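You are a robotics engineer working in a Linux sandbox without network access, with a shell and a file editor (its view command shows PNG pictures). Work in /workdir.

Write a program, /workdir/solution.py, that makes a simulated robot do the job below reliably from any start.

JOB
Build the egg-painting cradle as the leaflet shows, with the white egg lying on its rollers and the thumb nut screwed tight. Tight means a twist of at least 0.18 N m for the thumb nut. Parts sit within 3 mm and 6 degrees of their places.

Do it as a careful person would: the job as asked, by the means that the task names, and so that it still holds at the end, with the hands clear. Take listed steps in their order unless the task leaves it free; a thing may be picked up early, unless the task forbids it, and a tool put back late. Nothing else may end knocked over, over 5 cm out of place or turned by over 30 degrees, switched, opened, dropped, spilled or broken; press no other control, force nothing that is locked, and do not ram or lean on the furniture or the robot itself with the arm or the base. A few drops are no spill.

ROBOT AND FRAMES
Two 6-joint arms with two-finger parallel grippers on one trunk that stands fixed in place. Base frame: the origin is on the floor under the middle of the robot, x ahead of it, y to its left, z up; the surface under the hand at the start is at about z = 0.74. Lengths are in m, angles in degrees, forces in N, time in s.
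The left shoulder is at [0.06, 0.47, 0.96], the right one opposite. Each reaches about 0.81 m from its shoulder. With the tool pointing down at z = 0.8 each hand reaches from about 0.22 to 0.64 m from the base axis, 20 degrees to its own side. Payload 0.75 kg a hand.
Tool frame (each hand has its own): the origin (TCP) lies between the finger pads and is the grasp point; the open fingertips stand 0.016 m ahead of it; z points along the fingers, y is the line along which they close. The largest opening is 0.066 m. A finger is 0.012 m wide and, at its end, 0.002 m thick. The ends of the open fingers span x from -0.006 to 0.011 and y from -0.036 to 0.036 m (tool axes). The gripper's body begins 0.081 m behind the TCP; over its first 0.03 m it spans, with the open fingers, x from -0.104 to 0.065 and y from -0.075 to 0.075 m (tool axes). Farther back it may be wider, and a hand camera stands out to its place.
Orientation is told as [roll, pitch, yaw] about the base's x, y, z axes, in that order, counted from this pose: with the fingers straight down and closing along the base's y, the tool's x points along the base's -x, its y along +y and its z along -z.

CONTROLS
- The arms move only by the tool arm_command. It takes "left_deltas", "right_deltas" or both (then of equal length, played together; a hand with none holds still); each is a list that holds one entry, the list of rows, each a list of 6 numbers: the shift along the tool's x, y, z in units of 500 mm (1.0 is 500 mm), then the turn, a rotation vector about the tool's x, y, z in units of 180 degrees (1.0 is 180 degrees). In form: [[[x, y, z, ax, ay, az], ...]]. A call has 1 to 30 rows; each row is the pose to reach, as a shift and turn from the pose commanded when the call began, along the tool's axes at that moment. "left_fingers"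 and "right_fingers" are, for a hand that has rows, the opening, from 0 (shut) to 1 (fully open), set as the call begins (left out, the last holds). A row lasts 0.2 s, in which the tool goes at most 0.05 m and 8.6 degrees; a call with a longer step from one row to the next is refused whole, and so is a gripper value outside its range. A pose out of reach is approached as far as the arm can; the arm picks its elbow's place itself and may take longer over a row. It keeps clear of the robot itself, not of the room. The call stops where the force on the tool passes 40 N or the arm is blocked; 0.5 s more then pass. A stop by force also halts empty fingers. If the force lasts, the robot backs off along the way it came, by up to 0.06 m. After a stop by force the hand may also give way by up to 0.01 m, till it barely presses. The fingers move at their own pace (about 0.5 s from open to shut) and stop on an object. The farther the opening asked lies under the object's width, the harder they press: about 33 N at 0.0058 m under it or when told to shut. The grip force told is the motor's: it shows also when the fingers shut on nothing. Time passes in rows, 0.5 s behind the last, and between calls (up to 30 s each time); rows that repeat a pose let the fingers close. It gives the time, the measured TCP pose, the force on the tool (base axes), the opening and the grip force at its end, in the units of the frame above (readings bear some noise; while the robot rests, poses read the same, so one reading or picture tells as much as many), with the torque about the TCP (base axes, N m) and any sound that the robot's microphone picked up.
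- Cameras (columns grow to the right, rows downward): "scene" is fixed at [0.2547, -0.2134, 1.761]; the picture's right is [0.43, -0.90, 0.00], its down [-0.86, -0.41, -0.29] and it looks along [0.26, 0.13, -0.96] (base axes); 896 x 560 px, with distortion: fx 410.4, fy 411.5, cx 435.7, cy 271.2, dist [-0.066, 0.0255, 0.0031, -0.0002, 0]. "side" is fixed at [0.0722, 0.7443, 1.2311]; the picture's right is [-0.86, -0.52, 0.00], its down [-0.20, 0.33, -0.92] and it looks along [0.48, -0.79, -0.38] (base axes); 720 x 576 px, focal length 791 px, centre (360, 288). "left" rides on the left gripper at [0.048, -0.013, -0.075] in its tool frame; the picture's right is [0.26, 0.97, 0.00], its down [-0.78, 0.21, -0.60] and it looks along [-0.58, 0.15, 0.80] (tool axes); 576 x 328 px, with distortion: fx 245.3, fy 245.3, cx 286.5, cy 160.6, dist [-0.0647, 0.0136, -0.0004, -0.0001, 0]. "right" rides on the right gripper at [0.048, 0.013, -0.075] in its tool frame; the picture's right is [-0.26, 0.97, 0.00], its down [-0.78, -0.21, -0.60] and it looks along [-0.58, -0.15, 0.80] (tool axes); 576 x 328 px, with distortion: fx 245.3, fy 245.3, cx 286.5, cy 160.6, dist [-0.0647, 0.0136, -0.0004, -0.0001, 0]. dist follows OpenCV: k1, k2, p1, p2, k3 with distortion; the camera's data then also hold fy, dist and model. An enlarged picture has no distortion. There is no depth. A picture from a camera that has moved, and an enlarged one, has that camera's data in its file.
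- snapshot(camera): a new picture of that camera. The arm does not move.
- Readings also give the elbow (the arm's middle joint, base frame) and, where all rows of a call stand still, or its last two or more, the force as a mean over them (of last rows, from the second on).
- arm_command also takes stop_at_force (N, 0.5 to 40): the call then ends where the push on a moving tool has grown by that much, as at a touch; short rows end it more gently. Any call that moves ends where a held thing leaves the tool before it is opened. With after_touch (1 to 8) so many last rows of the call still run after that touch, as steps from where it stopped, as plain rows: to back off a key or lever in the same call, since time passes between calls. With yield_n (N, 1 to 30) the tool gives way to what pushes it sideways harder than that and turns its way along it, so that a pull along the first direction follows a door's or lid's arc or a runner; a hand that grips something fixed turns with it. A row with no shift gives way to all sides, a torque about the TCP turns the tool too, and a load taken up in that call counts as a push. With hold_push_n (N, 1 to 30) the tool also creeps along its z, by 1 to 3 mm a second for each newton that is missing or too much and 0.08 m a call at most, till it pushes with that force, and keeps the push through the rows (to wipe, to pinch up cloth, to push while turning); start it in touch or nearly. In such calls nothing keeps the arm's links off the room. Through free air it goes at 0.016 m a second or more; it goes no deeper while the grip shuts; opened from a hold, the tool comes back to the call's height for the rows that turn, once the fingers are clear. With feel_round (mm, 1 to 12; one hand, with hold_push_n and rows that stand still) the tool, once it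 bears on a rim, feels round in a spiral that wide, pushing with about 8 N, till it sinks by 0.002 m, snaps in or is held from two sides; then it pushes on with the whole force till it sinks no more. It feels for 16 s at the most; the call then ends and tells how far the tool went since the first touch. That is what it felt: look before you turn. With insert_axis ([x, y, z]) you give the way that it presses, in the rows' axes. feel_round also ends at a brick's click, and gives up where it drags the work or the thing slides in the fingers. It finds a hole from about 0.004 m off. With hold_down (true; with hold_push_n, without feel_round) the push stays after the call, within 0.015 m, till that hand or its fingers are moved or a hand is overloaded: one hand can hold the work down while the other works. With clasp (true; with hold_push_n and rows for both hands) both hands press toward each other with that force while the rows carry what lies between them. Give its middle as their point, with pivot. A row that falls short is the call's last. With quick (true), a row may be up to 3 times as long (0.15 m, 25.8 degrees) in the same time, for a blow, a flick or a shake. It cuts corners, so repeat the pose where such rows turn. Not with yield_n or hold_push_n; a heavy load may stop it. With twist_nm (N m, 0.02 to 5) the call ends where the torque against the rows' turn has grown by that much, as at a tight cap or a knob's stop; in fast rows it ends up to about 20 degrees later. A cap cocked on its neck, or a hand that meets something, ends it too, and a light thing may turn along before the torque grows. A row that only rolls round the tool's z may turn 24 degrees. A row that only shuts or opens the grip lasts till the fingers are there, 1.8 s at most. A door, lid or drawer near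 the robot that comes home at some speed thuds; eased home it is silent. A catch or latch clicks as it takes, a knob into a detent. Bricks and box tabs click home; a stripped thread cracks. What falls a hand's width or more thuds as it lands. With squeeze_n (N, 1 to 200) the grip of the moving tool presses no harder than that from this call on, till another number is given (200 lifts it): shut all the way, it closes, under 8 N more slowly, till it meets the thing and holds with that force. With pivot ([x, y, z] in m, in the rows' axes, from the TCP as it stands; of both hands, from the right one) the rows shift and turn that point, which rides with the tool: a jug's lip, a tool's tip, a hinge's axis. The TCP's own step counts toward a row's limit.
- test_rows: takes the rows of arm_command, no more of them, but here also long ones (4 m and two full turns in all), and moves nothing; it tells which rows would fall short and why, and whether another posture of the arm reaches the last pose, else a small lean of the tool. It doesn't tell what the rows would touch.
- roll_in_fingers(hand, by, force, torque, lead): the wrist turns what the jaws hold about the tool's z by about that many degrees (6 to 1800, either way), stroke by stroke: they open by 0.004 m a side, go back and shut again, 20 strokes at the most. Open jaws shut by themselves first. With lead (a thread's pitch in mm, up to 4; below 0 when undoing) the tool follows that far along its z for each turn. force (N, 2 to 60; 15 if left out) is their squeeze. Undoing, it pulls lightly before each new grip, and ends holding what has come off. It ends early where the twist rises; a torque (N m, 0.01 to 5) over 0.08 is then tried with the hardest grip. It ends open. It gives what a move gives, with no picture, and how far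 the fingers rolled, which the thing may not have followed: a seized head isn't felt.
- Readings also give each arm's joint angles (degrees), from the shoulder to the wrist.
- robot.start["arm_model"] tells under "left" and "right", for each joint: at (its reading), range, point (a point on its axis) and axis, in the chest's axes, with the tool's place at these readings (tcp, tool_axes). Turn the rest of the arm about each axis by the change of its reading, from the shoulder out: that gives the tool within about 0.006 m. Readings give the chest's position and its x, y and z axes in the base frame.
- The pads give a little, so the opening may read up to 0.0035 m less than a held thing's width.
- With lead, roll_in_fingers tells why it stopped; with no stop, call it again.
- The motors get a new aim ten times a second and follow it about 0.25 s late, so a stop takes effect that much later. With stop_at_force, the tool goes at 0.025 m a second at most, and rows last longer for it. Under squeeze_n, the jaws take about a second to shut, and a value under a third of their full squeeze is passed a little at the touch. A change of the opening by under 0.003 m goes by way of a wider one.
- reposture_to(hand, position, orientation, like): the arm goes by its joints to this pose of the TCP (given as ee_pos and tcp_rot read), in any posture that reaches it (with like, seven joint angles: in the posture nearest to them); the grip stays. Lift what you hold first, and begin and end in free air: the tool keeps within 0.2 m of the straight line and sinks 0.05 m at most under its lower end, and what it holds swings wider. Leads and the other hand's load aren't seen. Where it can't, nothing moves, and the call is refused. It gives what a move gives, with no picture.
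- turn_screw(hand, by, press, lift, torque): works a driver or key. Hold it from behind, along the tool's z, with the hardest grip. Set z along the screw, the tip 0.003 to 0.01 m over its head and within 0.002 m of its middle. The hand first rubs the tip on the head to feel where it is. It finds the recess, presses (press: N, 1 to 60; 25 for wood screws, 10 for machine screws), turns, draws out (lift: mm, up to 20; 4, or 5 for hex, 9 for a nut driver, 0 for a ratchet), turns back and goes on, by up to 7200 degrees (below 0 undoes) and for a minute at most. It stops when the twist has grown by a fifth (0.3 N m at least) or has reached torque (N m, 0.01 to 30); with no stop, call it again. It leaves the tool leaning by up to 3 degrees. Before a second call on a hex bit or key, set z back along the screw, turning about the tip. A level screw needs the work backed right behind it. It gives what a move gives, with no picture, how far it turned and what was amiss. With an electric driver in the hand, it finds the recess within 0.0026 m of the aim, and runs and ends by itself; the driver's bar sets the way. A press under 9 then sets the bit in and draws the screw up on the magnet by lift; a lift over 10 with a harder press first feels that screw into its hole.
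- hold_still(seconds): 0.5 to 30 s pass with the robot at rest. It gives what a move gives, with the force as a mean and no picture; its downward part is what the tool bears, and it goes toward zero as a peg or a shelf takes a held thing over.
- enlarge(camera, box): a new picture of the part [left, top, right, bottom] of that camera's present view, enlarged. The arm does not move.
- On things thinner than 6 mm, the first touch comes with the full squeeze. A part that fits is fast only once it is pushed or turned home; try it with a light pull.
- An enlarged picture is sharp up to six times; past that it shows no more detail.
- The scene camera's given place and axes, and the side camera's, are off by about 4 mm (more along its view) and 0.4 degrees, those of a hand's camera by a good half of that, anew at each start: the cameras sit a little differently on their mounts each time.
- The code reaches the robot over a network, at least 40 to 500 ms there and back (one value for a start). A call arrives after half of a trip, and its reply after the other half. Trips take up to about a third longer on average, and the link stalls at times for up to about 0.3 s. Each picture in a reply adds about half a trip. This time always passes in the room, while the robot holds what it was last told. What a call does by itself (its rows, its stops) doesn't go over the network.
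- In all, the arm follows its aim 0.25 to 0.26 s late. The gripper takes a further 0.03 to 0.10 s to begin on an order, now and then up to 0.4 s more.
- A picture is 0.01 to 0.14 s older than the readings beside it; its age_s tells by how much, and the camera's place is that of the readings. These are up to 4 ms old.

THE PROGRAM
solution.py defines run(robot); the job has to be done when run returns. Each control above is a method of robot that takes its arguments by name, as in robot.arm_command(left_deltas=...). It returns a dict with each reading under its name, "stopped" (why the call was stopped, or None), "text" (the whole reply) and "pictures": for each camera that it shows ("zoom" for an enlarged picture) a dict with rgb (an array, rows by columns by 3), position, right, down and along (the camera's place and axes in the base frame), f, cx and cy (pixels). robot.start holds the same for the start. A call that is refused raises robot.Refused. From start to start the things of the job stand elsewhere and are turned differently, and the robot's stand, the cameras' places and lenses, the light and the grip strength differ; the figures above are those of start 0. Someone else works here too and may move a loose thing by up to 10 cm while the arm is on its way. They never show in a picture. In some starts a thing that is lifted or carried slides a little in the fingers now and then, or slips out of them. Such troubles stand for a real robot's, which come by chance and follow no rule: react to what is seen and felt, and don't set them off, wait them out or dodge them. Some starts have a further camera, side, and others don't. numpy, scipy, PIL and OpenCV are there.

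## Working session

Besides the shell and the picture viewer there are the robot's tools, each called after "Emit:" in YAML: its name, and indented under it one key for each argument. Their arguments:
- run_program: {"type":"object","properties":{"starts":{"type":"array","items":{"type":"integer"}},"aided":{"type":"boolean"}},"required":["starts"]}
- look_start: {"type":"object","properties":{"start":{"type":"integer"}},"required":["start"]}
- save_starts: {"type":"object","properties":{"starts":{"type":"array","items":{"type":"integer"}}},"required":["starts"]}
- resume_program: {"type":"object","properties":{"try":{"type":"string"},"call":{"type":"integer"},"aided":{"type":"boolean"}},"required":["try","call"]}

Start 0 reads:
t: 0.0
left_ee_pos: [0.3132, 0.1661, 1.0802]
left_tcp_rot: [0.6, 0.4, -0.1]
left_ft_force: [-0.4, 0.1, 0.1]
left_torque: [-0.03, 0.0, 0.0]
left_width: 0.066
left_grip_force: 0.0
left_joint angles: [50.2, 7.8, 0.0, 76.2, 0.0, 96.7, 50.1]
left_elbow: [0.124, 0.3928, 1.249]
right_ee_pos: [0.2652, -0.1177, 1.0783]
right_tcp_rot: [-0.5, 0.2, -0.1]
right_ft_force: [-0.1, 0.9, 0.2]
right_torque: [-0.04, 0.02, 0.05]
right_width: 0.066
right_grip_force: 0.0
right_joint angles: [59.8, 10.1, 0.0, 73.6, 0.0, 96.9, 59.9]
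right_elbow: [0.1161, -0.3739, 1.2449]
chest position: [0.0002, 0.0, 0.96]
chest axes: [[1.0, 0.0, 0.0], [0.0, 1.0, 0.0], [0.0, 0.0, 1.0]]
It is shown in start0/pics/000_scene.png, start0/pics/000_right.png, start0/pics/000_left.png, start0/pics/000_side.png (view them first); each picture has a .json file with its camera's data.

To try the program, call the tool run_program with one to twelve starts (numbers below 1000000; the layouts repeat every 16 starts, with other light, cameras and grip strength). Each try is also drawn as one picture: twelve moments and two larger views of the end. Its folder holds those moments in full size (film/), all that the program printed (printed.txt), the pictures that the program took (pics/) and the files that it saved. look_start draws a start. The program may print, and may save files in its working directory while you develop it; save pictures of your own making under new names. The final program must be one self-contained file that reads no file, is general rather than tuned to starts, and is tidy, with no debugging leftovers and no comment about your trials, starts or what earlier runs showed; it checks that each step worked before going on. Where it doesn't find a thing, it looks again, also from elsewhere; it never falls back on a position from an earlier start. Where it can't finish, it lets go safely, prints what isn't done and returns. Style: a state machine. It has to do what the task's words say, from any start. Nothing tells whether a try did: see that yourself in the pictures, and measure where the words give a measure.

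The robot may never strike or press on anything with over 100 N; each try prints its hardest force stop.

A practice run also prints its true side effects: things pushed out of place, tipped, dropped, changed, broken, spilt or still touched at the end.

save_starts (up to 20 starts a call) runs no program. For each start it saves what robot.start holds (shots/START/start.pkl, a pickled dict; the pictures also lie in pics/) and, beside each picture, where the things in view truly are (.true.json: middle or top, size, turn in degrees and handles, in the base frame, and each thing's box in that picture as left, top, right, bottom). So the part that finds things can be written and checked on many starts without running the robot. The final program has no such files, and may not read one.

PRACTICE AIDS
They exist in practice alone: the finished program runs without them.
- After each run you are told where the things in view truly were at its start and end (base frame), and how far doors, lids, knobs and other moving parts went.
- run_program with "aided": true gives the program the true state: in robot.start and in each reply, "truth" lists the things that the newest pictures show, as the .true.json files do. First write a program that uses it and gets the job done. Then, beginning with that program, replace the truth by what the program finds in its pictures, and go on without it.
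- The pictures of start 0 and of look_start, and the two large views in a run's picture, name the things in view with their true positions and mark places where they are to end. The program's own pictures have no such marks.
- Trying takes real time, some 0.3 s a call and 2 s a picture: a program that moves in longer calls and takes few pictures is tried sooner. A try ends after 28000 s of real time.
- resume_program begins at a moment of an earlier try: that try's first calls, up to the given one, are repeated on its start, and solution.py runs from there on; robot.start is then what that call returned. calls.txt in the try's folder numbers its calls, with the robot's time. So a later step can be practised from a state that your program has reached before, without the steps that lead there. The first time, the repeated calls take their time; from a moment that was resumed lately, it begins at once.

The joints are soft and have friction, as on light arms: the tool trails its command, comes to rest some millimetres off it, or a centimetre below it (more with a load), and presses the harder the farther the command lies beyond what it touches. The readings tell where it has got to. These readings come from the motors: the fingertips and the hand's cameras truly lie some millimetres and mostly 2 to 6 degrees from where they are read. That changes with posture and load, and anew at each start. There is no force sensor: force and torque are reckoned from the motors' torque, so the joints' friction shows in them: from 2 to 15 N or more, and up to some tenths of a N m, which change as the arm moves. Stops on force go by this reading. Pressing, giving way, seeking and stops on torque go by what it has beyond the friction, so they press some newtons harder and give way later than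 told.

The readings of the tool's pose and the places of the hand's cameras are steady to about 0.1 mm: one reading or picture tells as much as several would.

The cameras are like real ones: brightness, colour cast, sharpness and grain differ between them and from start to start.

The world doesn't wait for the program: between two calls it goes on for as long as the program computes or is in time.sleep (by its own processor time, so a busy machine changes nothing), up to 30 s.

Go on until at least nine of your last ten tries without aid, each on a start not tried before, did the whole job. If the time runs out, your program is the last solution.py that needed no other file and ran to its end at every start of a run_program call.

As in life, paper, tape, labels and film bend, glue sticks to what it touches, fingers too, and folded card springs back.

```bash
cd /workdir; ls -laR . | head -50; cat start0/pics/*.json; nproc; free -g; python3 -c "import cv2, scipy, numpy, sys; print(cv2.__version__, scipy.__version__, numpy.__version__, sys.version)"; pip list 2>/dev/null
```

```text
.:
total 16
drwxr-xr-x  4 agent agent 4096 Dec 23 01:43 .
drwxr-xr-x 22 root  root  4096 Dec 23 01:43 ..
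drwxr-xr-x  2 agent agent 4096 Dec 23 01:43 pics
drwxr-xr-x  3 agent agent 4096 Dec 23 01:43 start0

./pics:
total 8
drwxr-xr-x 2 agent agent 4096 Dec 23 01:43 .
drwxr-xr-x 4 agent agent 4096 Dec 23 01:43 ..

./start0:
total 12
drwxr-xr-x 3 agent agent 4096 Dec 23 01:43 .
drwxr-xr-x 4 agent agent 4096 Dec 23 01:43 ..
drwxr-xr-x 2 agent agent 4096 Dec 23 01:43 pics

./start0/pics:
total 1864
drwxr-xr-x 2 agent agent   4096 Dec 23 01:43 .
drwxr-xr-x 3 agent agent   4096 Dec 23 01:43 ..
-rw-r--r-- 1 agent agent    278 Jan  1  1970 000_left.json
-rw-r--r-- 1 agent agent 256956 Jan  1  1970 000_left.png
-rw-r--r-- 1 agent agent    278 Jan  1  1970 000_right.json
-rw-r--r-- 1 agent agent 265227 Jan  1  1970 000_right.png
-rw-r--r-- 1 agent agent    275 Jan  1  1970 000_scene.json
-rw-r--r-- 1 agent agent 773179 Jan  1  1970 000_scene.png
-rw-r--r-- 1 agent agent    197 Jan  1  1970 000_side.json
-rw-r--r-- 1 agent agent 583626 Jan  1  1970 000_side.png
{"position": [0.2661, 0.1512, 1.1555], "right": [-0.2554, 0.9668, 0.0139], "down": [0.7803, 0.1976, 0.5934], "along": [0.5709, 0.1624, -0.8048], "f": 245.3, "cx": 286.5, "cy": 160.6, "fy": 245.3, "dist": [-0.0647, 0.0136, -0.0004, -0.0001, 0], "model": "radial", "age_s": 0.109}{"position": [0.2186, -0.1042, 1.1519], "right": [0.2575, 0.9663, -0.007], "down": [0.7777, -0.203, 0.595], "along": [0.5735, -0.1586, -0.8037], "f": 245.3, "cx": 286.5, "cy": 160.6, "fy": 245.3, "dist": [-0.0647, 0.0136, -0.0004, -0.0001, 0], "model": "radial", "age_s": 0.109}{"position": [0.2547, -0.2134, 1.761], "right": [0.4303, -0.9027, 0.0], "down": [-0.8631, -0.4114, -0.2929], "along": [0.2644, 0.126, -0.9561], "f": 410.4, "cx": 435.7, "cy": 271.2, "fy": 411.5, "dist": [-0.066, 0.0255, 0.0031, -0.0002, 0], "model": "radial", "age_s": 0.095}{"position":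 [0.0722, 0.7443, 1.2311], "right": [-0.8556, -0.5176, 0.0], "down": [-0.1981, 0.3274, -0.9239], "along": [0.4783, -0.7905, -0.3826], "f": 791.3, "cx": 360.0, "cy": 288.0, "age_s": 0.1}2
               total        used        free      shared  buff/cache   available
Mem:               3           0           3           0           0           3
Swap:              0           0           0
4.12.0 1.16.1 2.3.5 3.13.15 (main, Aug  5 2026, 12:25:43) [GCC 15.3.0]
```

View /workdir/start0/pics/000_scene.png

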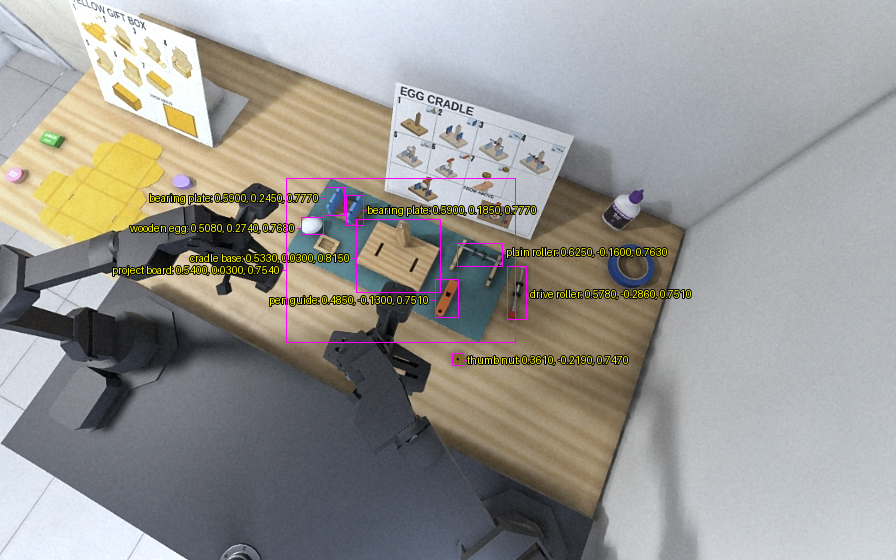

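View /workdir/start0/pics/000_right.png

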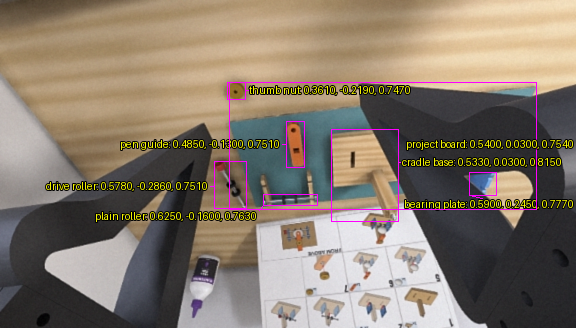

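View /workdir/start0/pics/000_left.png

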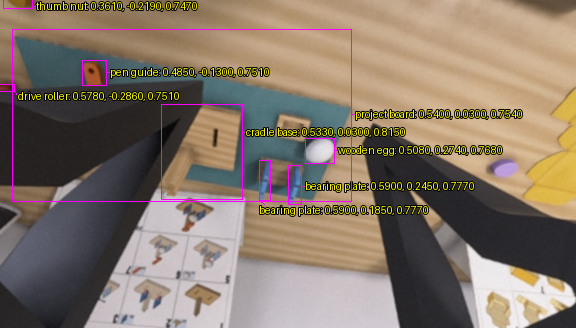

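View /workdir/start0/pics/000_side.png

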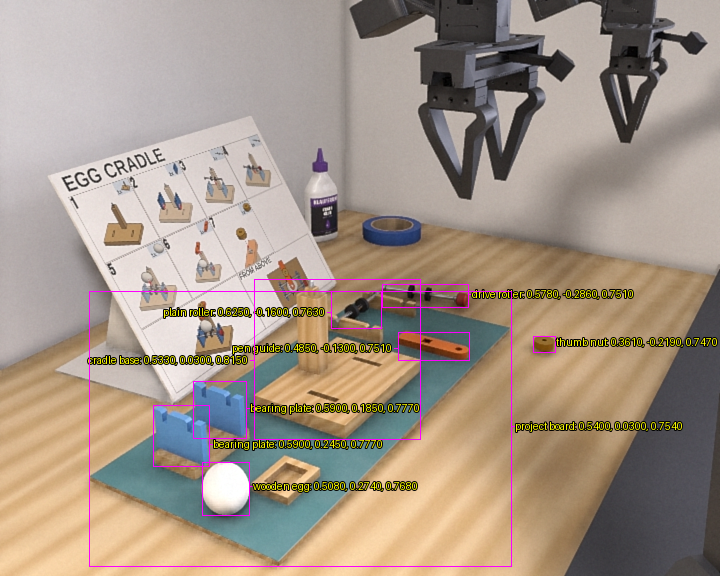

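```bash
cd /workdir; cat > solution.py <<'E'
import numpy as np, pickle
def run(robot):
    s=robot.start
    print({k:(v if k not in('pictures',) else list(v)) for k,v in s.items()})
    print([a for a in dir(robot)])
    for cam,box in [('scene',[380,75,580,245]),('scene',[385,85,485,165]),('scene',[470,105,570,185]),('scene',[385,140,485,220]),('scene',[460,160,560,240]),
       ('side',[40,110,350,400]),('side',[60,160,210,280]),('side',[170,120,320,240]),('side',[100,210,250,330]),('side',[200,190,350,310]),('side',[160,280,280,376]),
       ('side',[130,360,340,530]),('side',[240,270,480,440]),('side',[320,270,480,370]),('side',[500,310,590,380]),
       ('scene',[285,175,385,265]),('scene',[350,210,450,300]),('scene',[430,230,540,330])]:
        r=robot.enlarge(camera=cam,box=box)
        print(r['text'], {k:v for k,v in r['pictures']['zoom'].items() if k!='rgb'}, r['pictures']['zoom']['rgb'].shape)
E
```

```text
(no output)
```

Emit:
run_program:
  starts: [0]
  aided: true

```text
start 0: the program ran to its end; ended at 2 s after 18 calls; force stops 0; side effects: none; picture: runs/001_start0/film.png
truly, at the start (base frame, m): bearing plate middle [0.59, 0.245, 0.777], turned -90.0 degrees; bearing plate middle [0.59, 0.185, 0.777], turned -90.0 degrees; plain roller middle [0.625, -0.16, 0.763], turned -90.0 degrees; drive roller middle [0.578, -0.286, 0.751], turned -171.0 degrees; wooden egg middle [0.508, 0.274, 0.768], turned -43.0 degrees; pen guide middle [0.485, -0.13, 0.751], turned -90.0 degrees; thumb nut middle [0.361, -0.219, 0.747], turned -100.0 degrees; cradle base middle [0.533, 0.03, 0.815], turned -90.0 degrees; project board middle [0.54, 0.03, 0.754], turned -90.0 degrees
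truly, at the end (base frame, m): bearing plate middle [0.59, 0.245, 0.777], turned -90.0 degrees; bearing plate middle [0.59, 0.185, 0.777], turned -90.0 degrees; plain roller middle [0.625, -0.16, 0.763], turned -90.0 degrees; drive roller middle [0.578, -0.286, 0.751], turned -171.0 degrees; wooden egg middle [0.508, 0.274, 0.768], turned -43.0 degrees; pen guide middle [0.485, -0.13, 0.751], turned -90.0 degrees; thumb nut middle [0.361, -0.219, 0.747], turned -100.0 degrees; cradle base middle [0.533, 0.03, 0.815], turned -90.0 degrees; project board middle [0.54, 0.03, 0.754], turned -90.0 degrees
274, -0.9239]), 'along': array([ 0.4783, -0.7905, -0.3826]), 'f': 3798.1, 'cx': 768.0, 'cy': 470.4, 'age_s': 0.108} (576, 720, 3)
6.00 times; it has an f, cx and cy of its own {'position': array([0.0722, 0.7443, 1.2311]), 'right': array([-0.8556, -0.5176,  0.    ]), 'down': array([-0.1981,  0.3274, -0.9239]), 'along': array([ 0.4783, -0.7905, -0.3826]), 'f': 4747.6, 'cx': 1200.0, 'cy': 48.0, 'age_s': 0.099} (576, 720, 3)
3.39 times; it has an f, cx and cy of its own {'position': array([0.0722, 0.7443, 1.2311]), 'right': array([-0.8556, -0.5176,  0.    ]), 'down': array([-0.1981,  0.3274, -0.9239]), 'along': array([ 0.4783, -0.7905, -0.3826]), 'f': 2681.0, 'cx': 783.5, 'cy': -244.0, 'age_s': 0.099} (576, 720, 3)
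3.00 times; it has an f, cx and cy of its own {'position': array([0.0722, 0.7443, 1.2311]), 'right': array([-0.8556, -0.5176,  0.    ]), 'down': array([-0.1981,  0.3274, -0.9239]), 'along': array([ 0.4783, -0.7905, -0.3826]), 'f': 2373.8, 'cx': 360.0, 'cy': 87.0, 'age_s': 0.089} (576, 720, 3)
4.50 times; it has an f, cx and cy of its own {'position': array([0.0722, 0.7443, 1.2311]), 'right': array([-0.8556, -0.5176,  0.    ]), 'down': array([-0.1981,  0.3274, -0.9239]), 'along': array([ 0.4783, -0.7905, -0.3826]), 'f': 3560.7, 'cx': 180.0, 'cy': 144.0, 'age_s': 0.09} (576, 720, 3)
8.00 times; it has an f, cx and cy of its own {'position': array([0.0722, 0.7443, 1.2311]), 'right': array([-0.8556, -0.5176,  0.    ]), 'down': array([-0.1981,  0.3274, -0.9239]), 'along': array([ 0.4783, -0.7905, -0.3826]), 'f': 6330.2, 'cx': -1120.0, 'cy': -168.0, 'age_s': 0.09} (576, 720, 3)
6.18 times; it has an f, cx and cy of its own {'position': array([ 0.2547, -0.2134,  1.761 ]), 'right': array([ 0.4303, -0.9027,  0.    ]), 'down': array([-0.8631, -0.4114, -0.2929]), 'along': array([ 0.2644,  0.126 , -0.9561]), 'f': 2534.9, 'cx': 1076.2, 'cy': 601.7, 'age_s': 0.109} (563, 896, 3)
6.25 times; it has an f, cx and cy of its own {'position': array([ 0.2547, -0.2134,  1.761 ]), 'right': array([ 0.4303, -0.9027,  0.    ]), 'down': array([-0.8631, -0.4114, -0.2929]), 'along': array([ 0.2644,  0.126 , -0.9561]), 'f': 2564.2, 'cx': 672.3, 'cy': 383.7, 'age_s': 0.109} (563, 896, 3)
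5.62 times; it has an f, cx and cy of its own {'position': array([ 0.2547, -0.2134,  1.761 ]), 'right': array([ 0.4303, -0.9027,  0.    ]), 'down': array([-0.8631, -0.4114, -0.2929]), 'along': array([ 0.2644,  0.126 , -0.9561]), 'f': 2306.6, 'cx': 169.3, 'cy': 232.5, 'age_s': 0.11} (563, 896, 3)
```

Emit:
save_starts:
  starts: [0,1,2,3,4,5,6,7,8,9,10,11,12,13,14,15]

```text
shots/0: start.pkl, pics/000_scene.true.json, pics/000_right.true.json, pics/000_left.true.json, pics/000_side.true.json
shots/1: start.pkl, pics/000_scene.true.json, pics/000_right.true.json, pics/000_left.true.json, pics/000_side.true.json
shots/2: start.pkl, pics/000_scene.true.json, pics/000_right.true.json, pics/000_left.true.json, pics/000_side.true.json
shots/3: start.pkl, pics/000_scene.true.json, pics/000_right.true.json, pics/000_left.true.json, pics/000_side.true.json
shots/4: start.pkl, pics/000_scene.true.json, pics/000_right.true.json, pics/000_left.true.json, pics/000_side.true.json
shots/5: start.pkl, pics/000_scene.true.json, pics/000_right.true.json, pics/000_left.true.json, pics/000_side.true.json
shots/6: start.pkl, pics/000_scene.true.json, pics/000_right.true.json, pics/000_left.true.json, pics/000_side.true.json
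shots/7: start.pkl, pics/000_scene.true.json, pics/000_right.true.json, pics/000_left.true.json, pics/000_side.true.json
shots/8: start.pkl, pics/000_scene.true.json, pics/000_right.true.json, pics/000_left.true.json, pics/000_side.true.json
shots/9: start.pkl, pics/000_scene.true.json, pics/000_right.true.json, pics/000_left.true.json, pics/000_side.true.json
shots/10: start.pkl, pics/000_scene.true.json, pics/000_right.true.json, pics/000_left.true.json, pics/000_side.true.json
shots/11: start.pkl, pics/000_scene.true.json, pics/000_right.true.json, pics/000_left.true.json, pics/000_side.true.json
shots/12: start.pkl, pics/000_scene.true.json, pics/000_right.true.json, pics/000_left.true.json, pics/000_side.true.json
shots/13: start.pkl, pics/000_scene.true.json, pics/000_right.true.json, pics/000_left.true.json, pics/000_side.true.json
shots/14: start.pkl, pics/000_scene.true.json, pics/000_right.true.json, pics/000_left.true.json, pics/000_side.true.json
shots/15: start.pkl, pics/000_scene.true.json, pics/000_right.true.json, pics/000_left.true.json, pics/000_side.true.json
```

```bash
cd /workdir; ls -R runs/001_start0 shots/0; head -c 9000 runs/001_start0/printed.txt; cat runs/001_start0/calls.txt | head -5
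```

```text
runs/001_start0:
calls.txt
film
film.png
pics
printed.txt
solution.py

runs/001_start0/film:
00_0s.png
01_0s.png
02_0s.png
03_0s.png
04_0s.png
05_0s.png
06_2s.png
07_2s.png
08_2s.png
09_2s.png
10_2s.png
11_2s.png

runs/001_start0/pics:
000_left.json
000_left.png
000_right.json
000_right.png
000_scene.json
000_scene.png
000_side.json
000_side.png
001_zoom.json
001_zoom.png
002_zoom.json
002_zoom.png
003_zoom.json
003_zoom.png
004_zoom.json
004_zoom.png
005_zoom.json
005_zoom.png
006_zoom.json
006_zoom.png
007_zoom.json
007_zoom.png
008_zoom.json
008_zoom.png
009_zoom.json
009_zoom.png
010_zoom.json
010_zoom.png
011_zoom.json
011_zoom.png
012_zoom.json
012_zoom.png
013_zoom.json
013_zoom.png
014_zoom.json
014_zoom.png
015_zoom.json
015_zoom.png
016_zoom.json
016_zoom.png
017_zoom.json
017_zoom.png
018_zoom.json
018_zoom.png

shots/0:
pics
start.pkl

shots/0/pics:
000_left.json
000_left.png
000_left.true.json
000_right.json
000_right.png
000_right.true.json
000_scene.json
000_scene.png
000_scene.true.json
000_side.json
000_side.png
000_side.true.json
{'stopped': None, 'text': 't: 0.0\nleft_ee_pos: [0.3132, 0.1661, 1.0802]\nleft_tcp_rot: [0.6, 0.4, -0.1]\nleft_ft_force: [-0.4, 0.1, 0.1]\nleft_torque: [-0.03, 0.0, 0.0]\nleft_width: 0.066\nleft_grip_force: 0.0\nleft_joint angles: [50.2, 7.8, 0.0, 76.2, 0.0, 96.7, 50.1]\nleft_elbow: [0.124, 0.3928, 1.249]\nright_ee_pos: [0.2652, -0.1177, 1.0783]\nright_tcp_rot: [-0.5, 0.2, -0.1]\nright_ft_force: [-0.1, 0.9, 0.2]\nright_torque: [-0.04, 0.02, 0.05]\nright_width: 0.066\nright_grip_force: 0.0\nright_joint angles: [59.8, 10.1, 0.0, 73.6, 0.0, 96.9, 59.9]\nright_elbow: [0.1161, -0.3739, 1.2449]\nchest position: [0.0002, 0.0, 0.96]\nchest axes: [[1.0, 0.0, 0.0], [0.0, 1.0, 0.0], [0.0, 0.0, 1.0]]', 't': 0.0, 'left_ee_pos':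 [0.3132, 0.1661, 1.0802], 'left_tcp_rot': [0.6, 0.4, -0.1], 'left_ft_force': [-0.4, 0.1, 0.1], 'left_torque': [-0.03, 0.0, 0.0], 'left_width': 0.066, 'left_grip_force': 0.0, 'left_joint angles': [50.2, 7.8, 0.0, 76.2, 0.0, 96.7, 50.1], 'left_elbow': [0.124, 0.3928, 1.249], 'right_ee_pos': [0.2652, -0.1177, 1.0783], 'right_tcp_rot': [-0.5, 0.2, -0.1], 'right_ft_force': [-0.1, 0.9, 0.2], 'right_torque': [-0.04, 0.02, 0.05], 'right_width': 0.066, 'right_grip_force': 0.0, 'right_joint angles': [59.8, 10.1, 0.0, 73.6, 0.0, 96.9, 59.9], 'right_elbow': [0.1161, -0.3739, 1.2449], 'chest position': [0.0002, 0.0, 0.96], 'chest axes': [[1.0, 0.0, 0.0], [0.0, 1.0, 0.0], [0.0, 0.0, 1.0]], 'truth': [{'name': 'bearing plate', 'centre': [0.59, 0.245, 0.777], 'size': [0.008, 0.064, 0.058], 'yaw': -90.0, 'tilt': 0, 'foot_top_z': [0.748, 0.806]}, {'name': 'bearing plate', 'centre': [0.59, 0.185, 0.777], 'size': [0.008, 0.064, 0.058], 'yaw': -90.0, 'tilt': 0, 'foot_top_z': [0.748, 0.806]}, {'name': 'plain roller', 'centre': [0.625, -0.16, 0.763], 'size': [0.122, 0.022, 0.022], 'yaw': -90.0, 'tilt': 10, 'foot_top_z': [0.75, 0.776]}, {'name': 'drive roller', 'centre': [0.578, -0.286, 0.751], 'size': [0.137, 0.022, 0.022], 'yaw': -171.0, 'tilt': 0, 'foot_top_z': [0.74, 0.762]}, {'name': 'wooden egg', 'centre': [0.508, 0.274, 0.768], 'size': [0.058, 0.044, 0.044], 'yaw': -43.0, 'tilt': 0, 'foot_top_z': [0.746, 0.79]}, {'name': 'pen guide', 'centre': [0.485, -0.13, 0.751], 'size': [0.024, 0.1, 0.01], 'yaw': -90.0, 'tilt': 0, 'foot_top_z': [0.746, 0.756]}, {'name': 'thumb nut', 'centre': [0.361, -0.219, 0.747], 'size': [0.028, 0.028, 0.014], 'yaw': -100.0, 'tilt': 0, 'foot_top_z': [0.74, 0.754]}, {'name': 'cradle base', 'centre': [0.533, 0.03, 0.815], 'size': [0.18, 0.125, 0.138], 'yaw': -90.0,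 'tilt': 0, 'foot_top_z': [0.746, 0.884]}, {'name': 'project board', 'centre': [0.54, 0.03, 0.754], 'size': [0.56, 0.24, 0.028], 'yaw': -90.0, 'tilt': 0, 'foot_top_z': [0.74, 0.768]}], 'pictures': ['scene', 'right', 'left', 'side'], 'arm_model': {'left': {'at': [50.23, 7.82, 0.0, 76.24, -0.02, 96.69, 50.12], 'range': [[-175.0, 175.0], [-104.0, 70.0], [0.0, 0.0], [2.0, 178.0], [-175.0, 175.0], [-105.0, 126.0], [-175.0, 175.0]], 'point': [[0.06, 0.47, -0.0481], [0.06, 0.47, 0.0], [0.06, 0.47, 0.0], [0.1239, 0.3933, 0.2891], [0.2511, 0.2404, 0.3098], [0.3148, 0.1639, 0.3201], [0.3139, 0.165, 0.2154]], 'axis': [[0.0, 0.0, -1.0], [0.7686, 0.6397, 0.0], [0.0, 0.0, 0.0], [0.7686, 0.6397, 0.0], [-0.6363, 0.7645, -0.1034], [0.7686, 0.6398, 0.0004], [0.0081, -0.0104, 0.9999]], 'slides': [False, False, False, False, False, False, False], 'tcp': [0.3132, 0.166, 0.1204], 'tool_axes': [[-1.0, 0.001, 0.0073], [0.0011, 0.9999, 0.0104], [-0.0073, 0.0104, -0.9999]]}, 'right': {'at': [59.81, 10.1, 0.0, 73.55, 0.01, 96.89, 59.89], 'range': [[-175.0, 175.0], [-104.0, 70.0], [0.0, 0.0], [2.0, 178.0], [-175.0, 175.0], [-105.0, 126.0], [-175.0, 175.0]], 'point': [[0.06, -0.47, -0.048], [0.06, -0.47, 0.0], [0.06, -0.47, 0.0], [0.1159, -0.3738, 0.2849], [0.2159, -0.202, 0.307], [0.2659, -0.1161, 0.3181], [0.2654, -0.117, 0.2133]], 'axis': [[0.0, 0.0, 1.0], [-0.8644, 0.5028, 0.0], [0.0, 0.0, 0.0], [-0.8644, 0.5028, 0.0], [0.4997, 0.8591, 0.1105], [-0.8644, 0.5028, 0.0001], [-0.0049, -0.0081, -1.0]], 'slides': [False, False, False, False, False, False, False], 'tcp': [0.265, -0.1177, 0.1183], 'tool_axes': [[-1.0, 0.0022, 0.004], [0.0021, 1.0, -0.0081], [-0.0041, -0.0081, -1.0]]}}}
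['Refused', '__class__', '__delattr__', '__dict__', '__dir__', '__doc__', '__eq__', '__firstlineno__', '__format__', '__ge__', '__getattr__', '__getattribute__', '__getstate__', '__gt__', '__hash__', '__init__', '__init_subclass__', '__le__', '__lt__', '__module__', '__ne__', '__new__', '__reduce__', '__reduce_ex__', '__repr__', '__setattr__', '__sizeof__', '__static_attributes__', '__str__', '__subclasshook__', '__weakref__', '_answer', '_n', 'start']
3.22 times; it has an f, cx and cy of its own {'position': array([ 0.2547, -0.2134,  1.761 ]), 'right': array([ 0.4303, -0.9027,  0.    ]), 'down': array([-0.8631, -0.4114, -0.2929]), 'along': array([ 0.2644,  0.126 , -0.9561]), 'f': 1322.8, 'cx': 300.9, 'cy': 647.6, 'age_s': 0.108} (563, 896, 3)
6.83 times; it has an f, cx and cy of its own {'position': array([ 0.2547, -0.2134,  1.761 ]), 'right': array([ 0.4303, -0.9027,  0.    ]), 'down': array([-0.8631, -0.4114, -0.2929]), 'along': array([ 0.2644,  0.126 , -0.9561]), 'f': 2801.4, 'cx': 452.6, 'cy': 1290.9, 'age_s': 0.086} (563, 896, 3)
6.79 times; it has an f, cx and cy of its own {'position': array([ 0.2547, -0.2134,  1.761 ]), 'right': array([ 0.4303, -0.9027,  0.    ]), 'down': array([-0.8631, -0.4114, -0.2929]), 'along': array([ 0.2644,  0.126 , -0.9561]), 'f': 2786.7, 'cx': -134.2, 'cy': 1149.9, 'age_s': 0.086} (563, 896, 3)
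6.95 times; it has an f, cx and cy of its own {'position': array([ 0.2547, -0.2134,  1.761 ]), 'right': array([ 0.4303, -0.9027,  0.    ]), 'down': array([-0.8631, -0.4114, -0.2929]), 'along': array([ 0.2644,  0.126 , -0.9561]), 'f': 2852.4, 'cx': 452.7, 'cy': 918.9, 'age_s': 0.087} (563, 896, 3)
6.92 times; it has an f, cx and cy of its own {'position': array([ 0.2547, -0.2134,  1.761 ]), 'right': array([ 0.4303, -0.9027,  0.    ]), 'down': array([-0.8631, -0.4114, -0.2929]), 'along': array([ 0.2644,  0.126 , -0.9561]), 'f': 2840.2, 'cx': -71.8, 'cy': 778.6, 'age_s': 0.097} (563, 896, 3)
1.99 times; it has an f, cx and cy of its own {'position': array([0.0722, 0.7443, 1.2311]), 'right': array([-0.8556, -0.5176,  0.    ]), 'down': array([-0.1981,  0.3274, -0.9239]), 'along': array([ 0.4783, -0.7905, -0.3826]), 'f': 1571.6, 'cx': 687.7, 'cy': 353.5, 'age_s': 0.103} (576, 720, 3)
4.80 times; it has an f, cx and cy of its own {'position': array([0.0722, 0.7443, 1.2311]), 'right': array([-0.8556, -0.5176,  0.    ]), 'down': array([-0.1981,  0.3274, -0.9239]), 'along': array([ 0.4783, -0.7905, -0.3826]), 'f': 3798.1, 'cx': 1440.0, 'cy': 614.4, 'age_s': 0.103} (576, 720, 3)
4.80 times; it has an f, cx and cy of its own {'position': array([0.0722, 0.7443, 1.2311]), 'right': array([-0.8556, -0.5176,  0.    ]), 'down': array([-0.1981,  0.3274, -0.9239]), 'along': array([ 0.4783, -0.7905, -0.3826]), 'f': 3798.1, 'cx': 912.0, 'cy': 806.4, 'age_s': 0.104} (576, 720, 3)
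4.80 times; it has an f, cx and cy of its own {'position': array([0.0722, 0.7443, 1.2311]), 'right': array([-0.8556, -0.5176,  0.    ]), 'down': array([-0.1981,  0.3274, -0.9239]), 'along': array([ 0.4783, -0.7905, -0.3826]), 'f': 3798.1, 'cx': 1248.0, 'cy': 374.4, 'age_s': 0.084} (576, 720, 3)
4.80 times; it has an f, cx and cy of its own {'position': array([0.0722, 0.7443, 1.2311]), 'right': array([-0.8556, -0.5176,  0.    ]), 'down': array([-0.1981,  0.3274, -0.9239]), 'along': array([ 0.4783, -0.7905, -0.3826]), 'f': 3798.1, 'cx': 768.0, 'cy': 470.4, 'age_s': 0.108} (576, 720, 3)
6.00 times; it has an f, cx and cy of its own {'position': array([0.0722, 0.7443, 1.2311]), 'right': array([-0.8556, -0.5176,  0.    ]), 'down': array([-0.1981,  0.3274, -0.9239]), 'along': array([ 0.4783, -0.7905, -0.3826]), 'f': 4747.6, 'cx': 1200.0, 'cy': 48.0, 'age_s': 0.099} (576, 720, 3)
3.39 times; it has an f, cx and cy of its own {'position': array([0.0722, 0.7443, 1.2311]), 'right': array([-0.8556, -0.5176,  0.    ]), 'down': array([-0.1981,  0.3274, -0.9239]), 'along': array([ 0.4783, -0.7905, -0.3826]), 'f': 2681.0, 'cx': 783.5, 'cy': -244.0, 'age_s': 0.099} (576, 720, 3)
3.00 times; it has an f, cx and cy of its own {'position': array([0.0722, 0.7443, 1.2311]), 'right': array([-0.8556, -0.5176,  0.    ]), 'down': array([-0.1981,  0.3274, -0.9239]), 'along': array([ 0.4783, -0.7905, -0.3826]), 'f': 2373.8, 'cx': 360.0, 'cy': 87.0, 'age_s': 0.089} (576, 720, 3)
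4.50 times; it has an f, cx and cy of its own {'position': array([0.0722, 0.7443, 1.2311]), 'right': array([-0.8556, -0.5176,  0.    ]), 'down': array([-0.1981,  0.3274, -0.9239]), 'along': array([ 0.4783, -0.7905, -0.3826]), 'f': 3560.7, 'cx': 180.0, 'cy': 144.0, 'age_s': 0.09} (576, 720, 3)
8.00 times; it has an f, cx and cy of its own {'position': array([0.0722, 0.7443, 1.2311]), 'right': array([-0.8556, -0.5176,  0.    ]), 'down': array([-0.1981,  0.3274, -0.9239]), 'along'1 0.1 s enlarge
2 0.2 s enlarge
3 0.3 s enlarge
4 0.4 s enlarge
5 0.5 s enlarge
```

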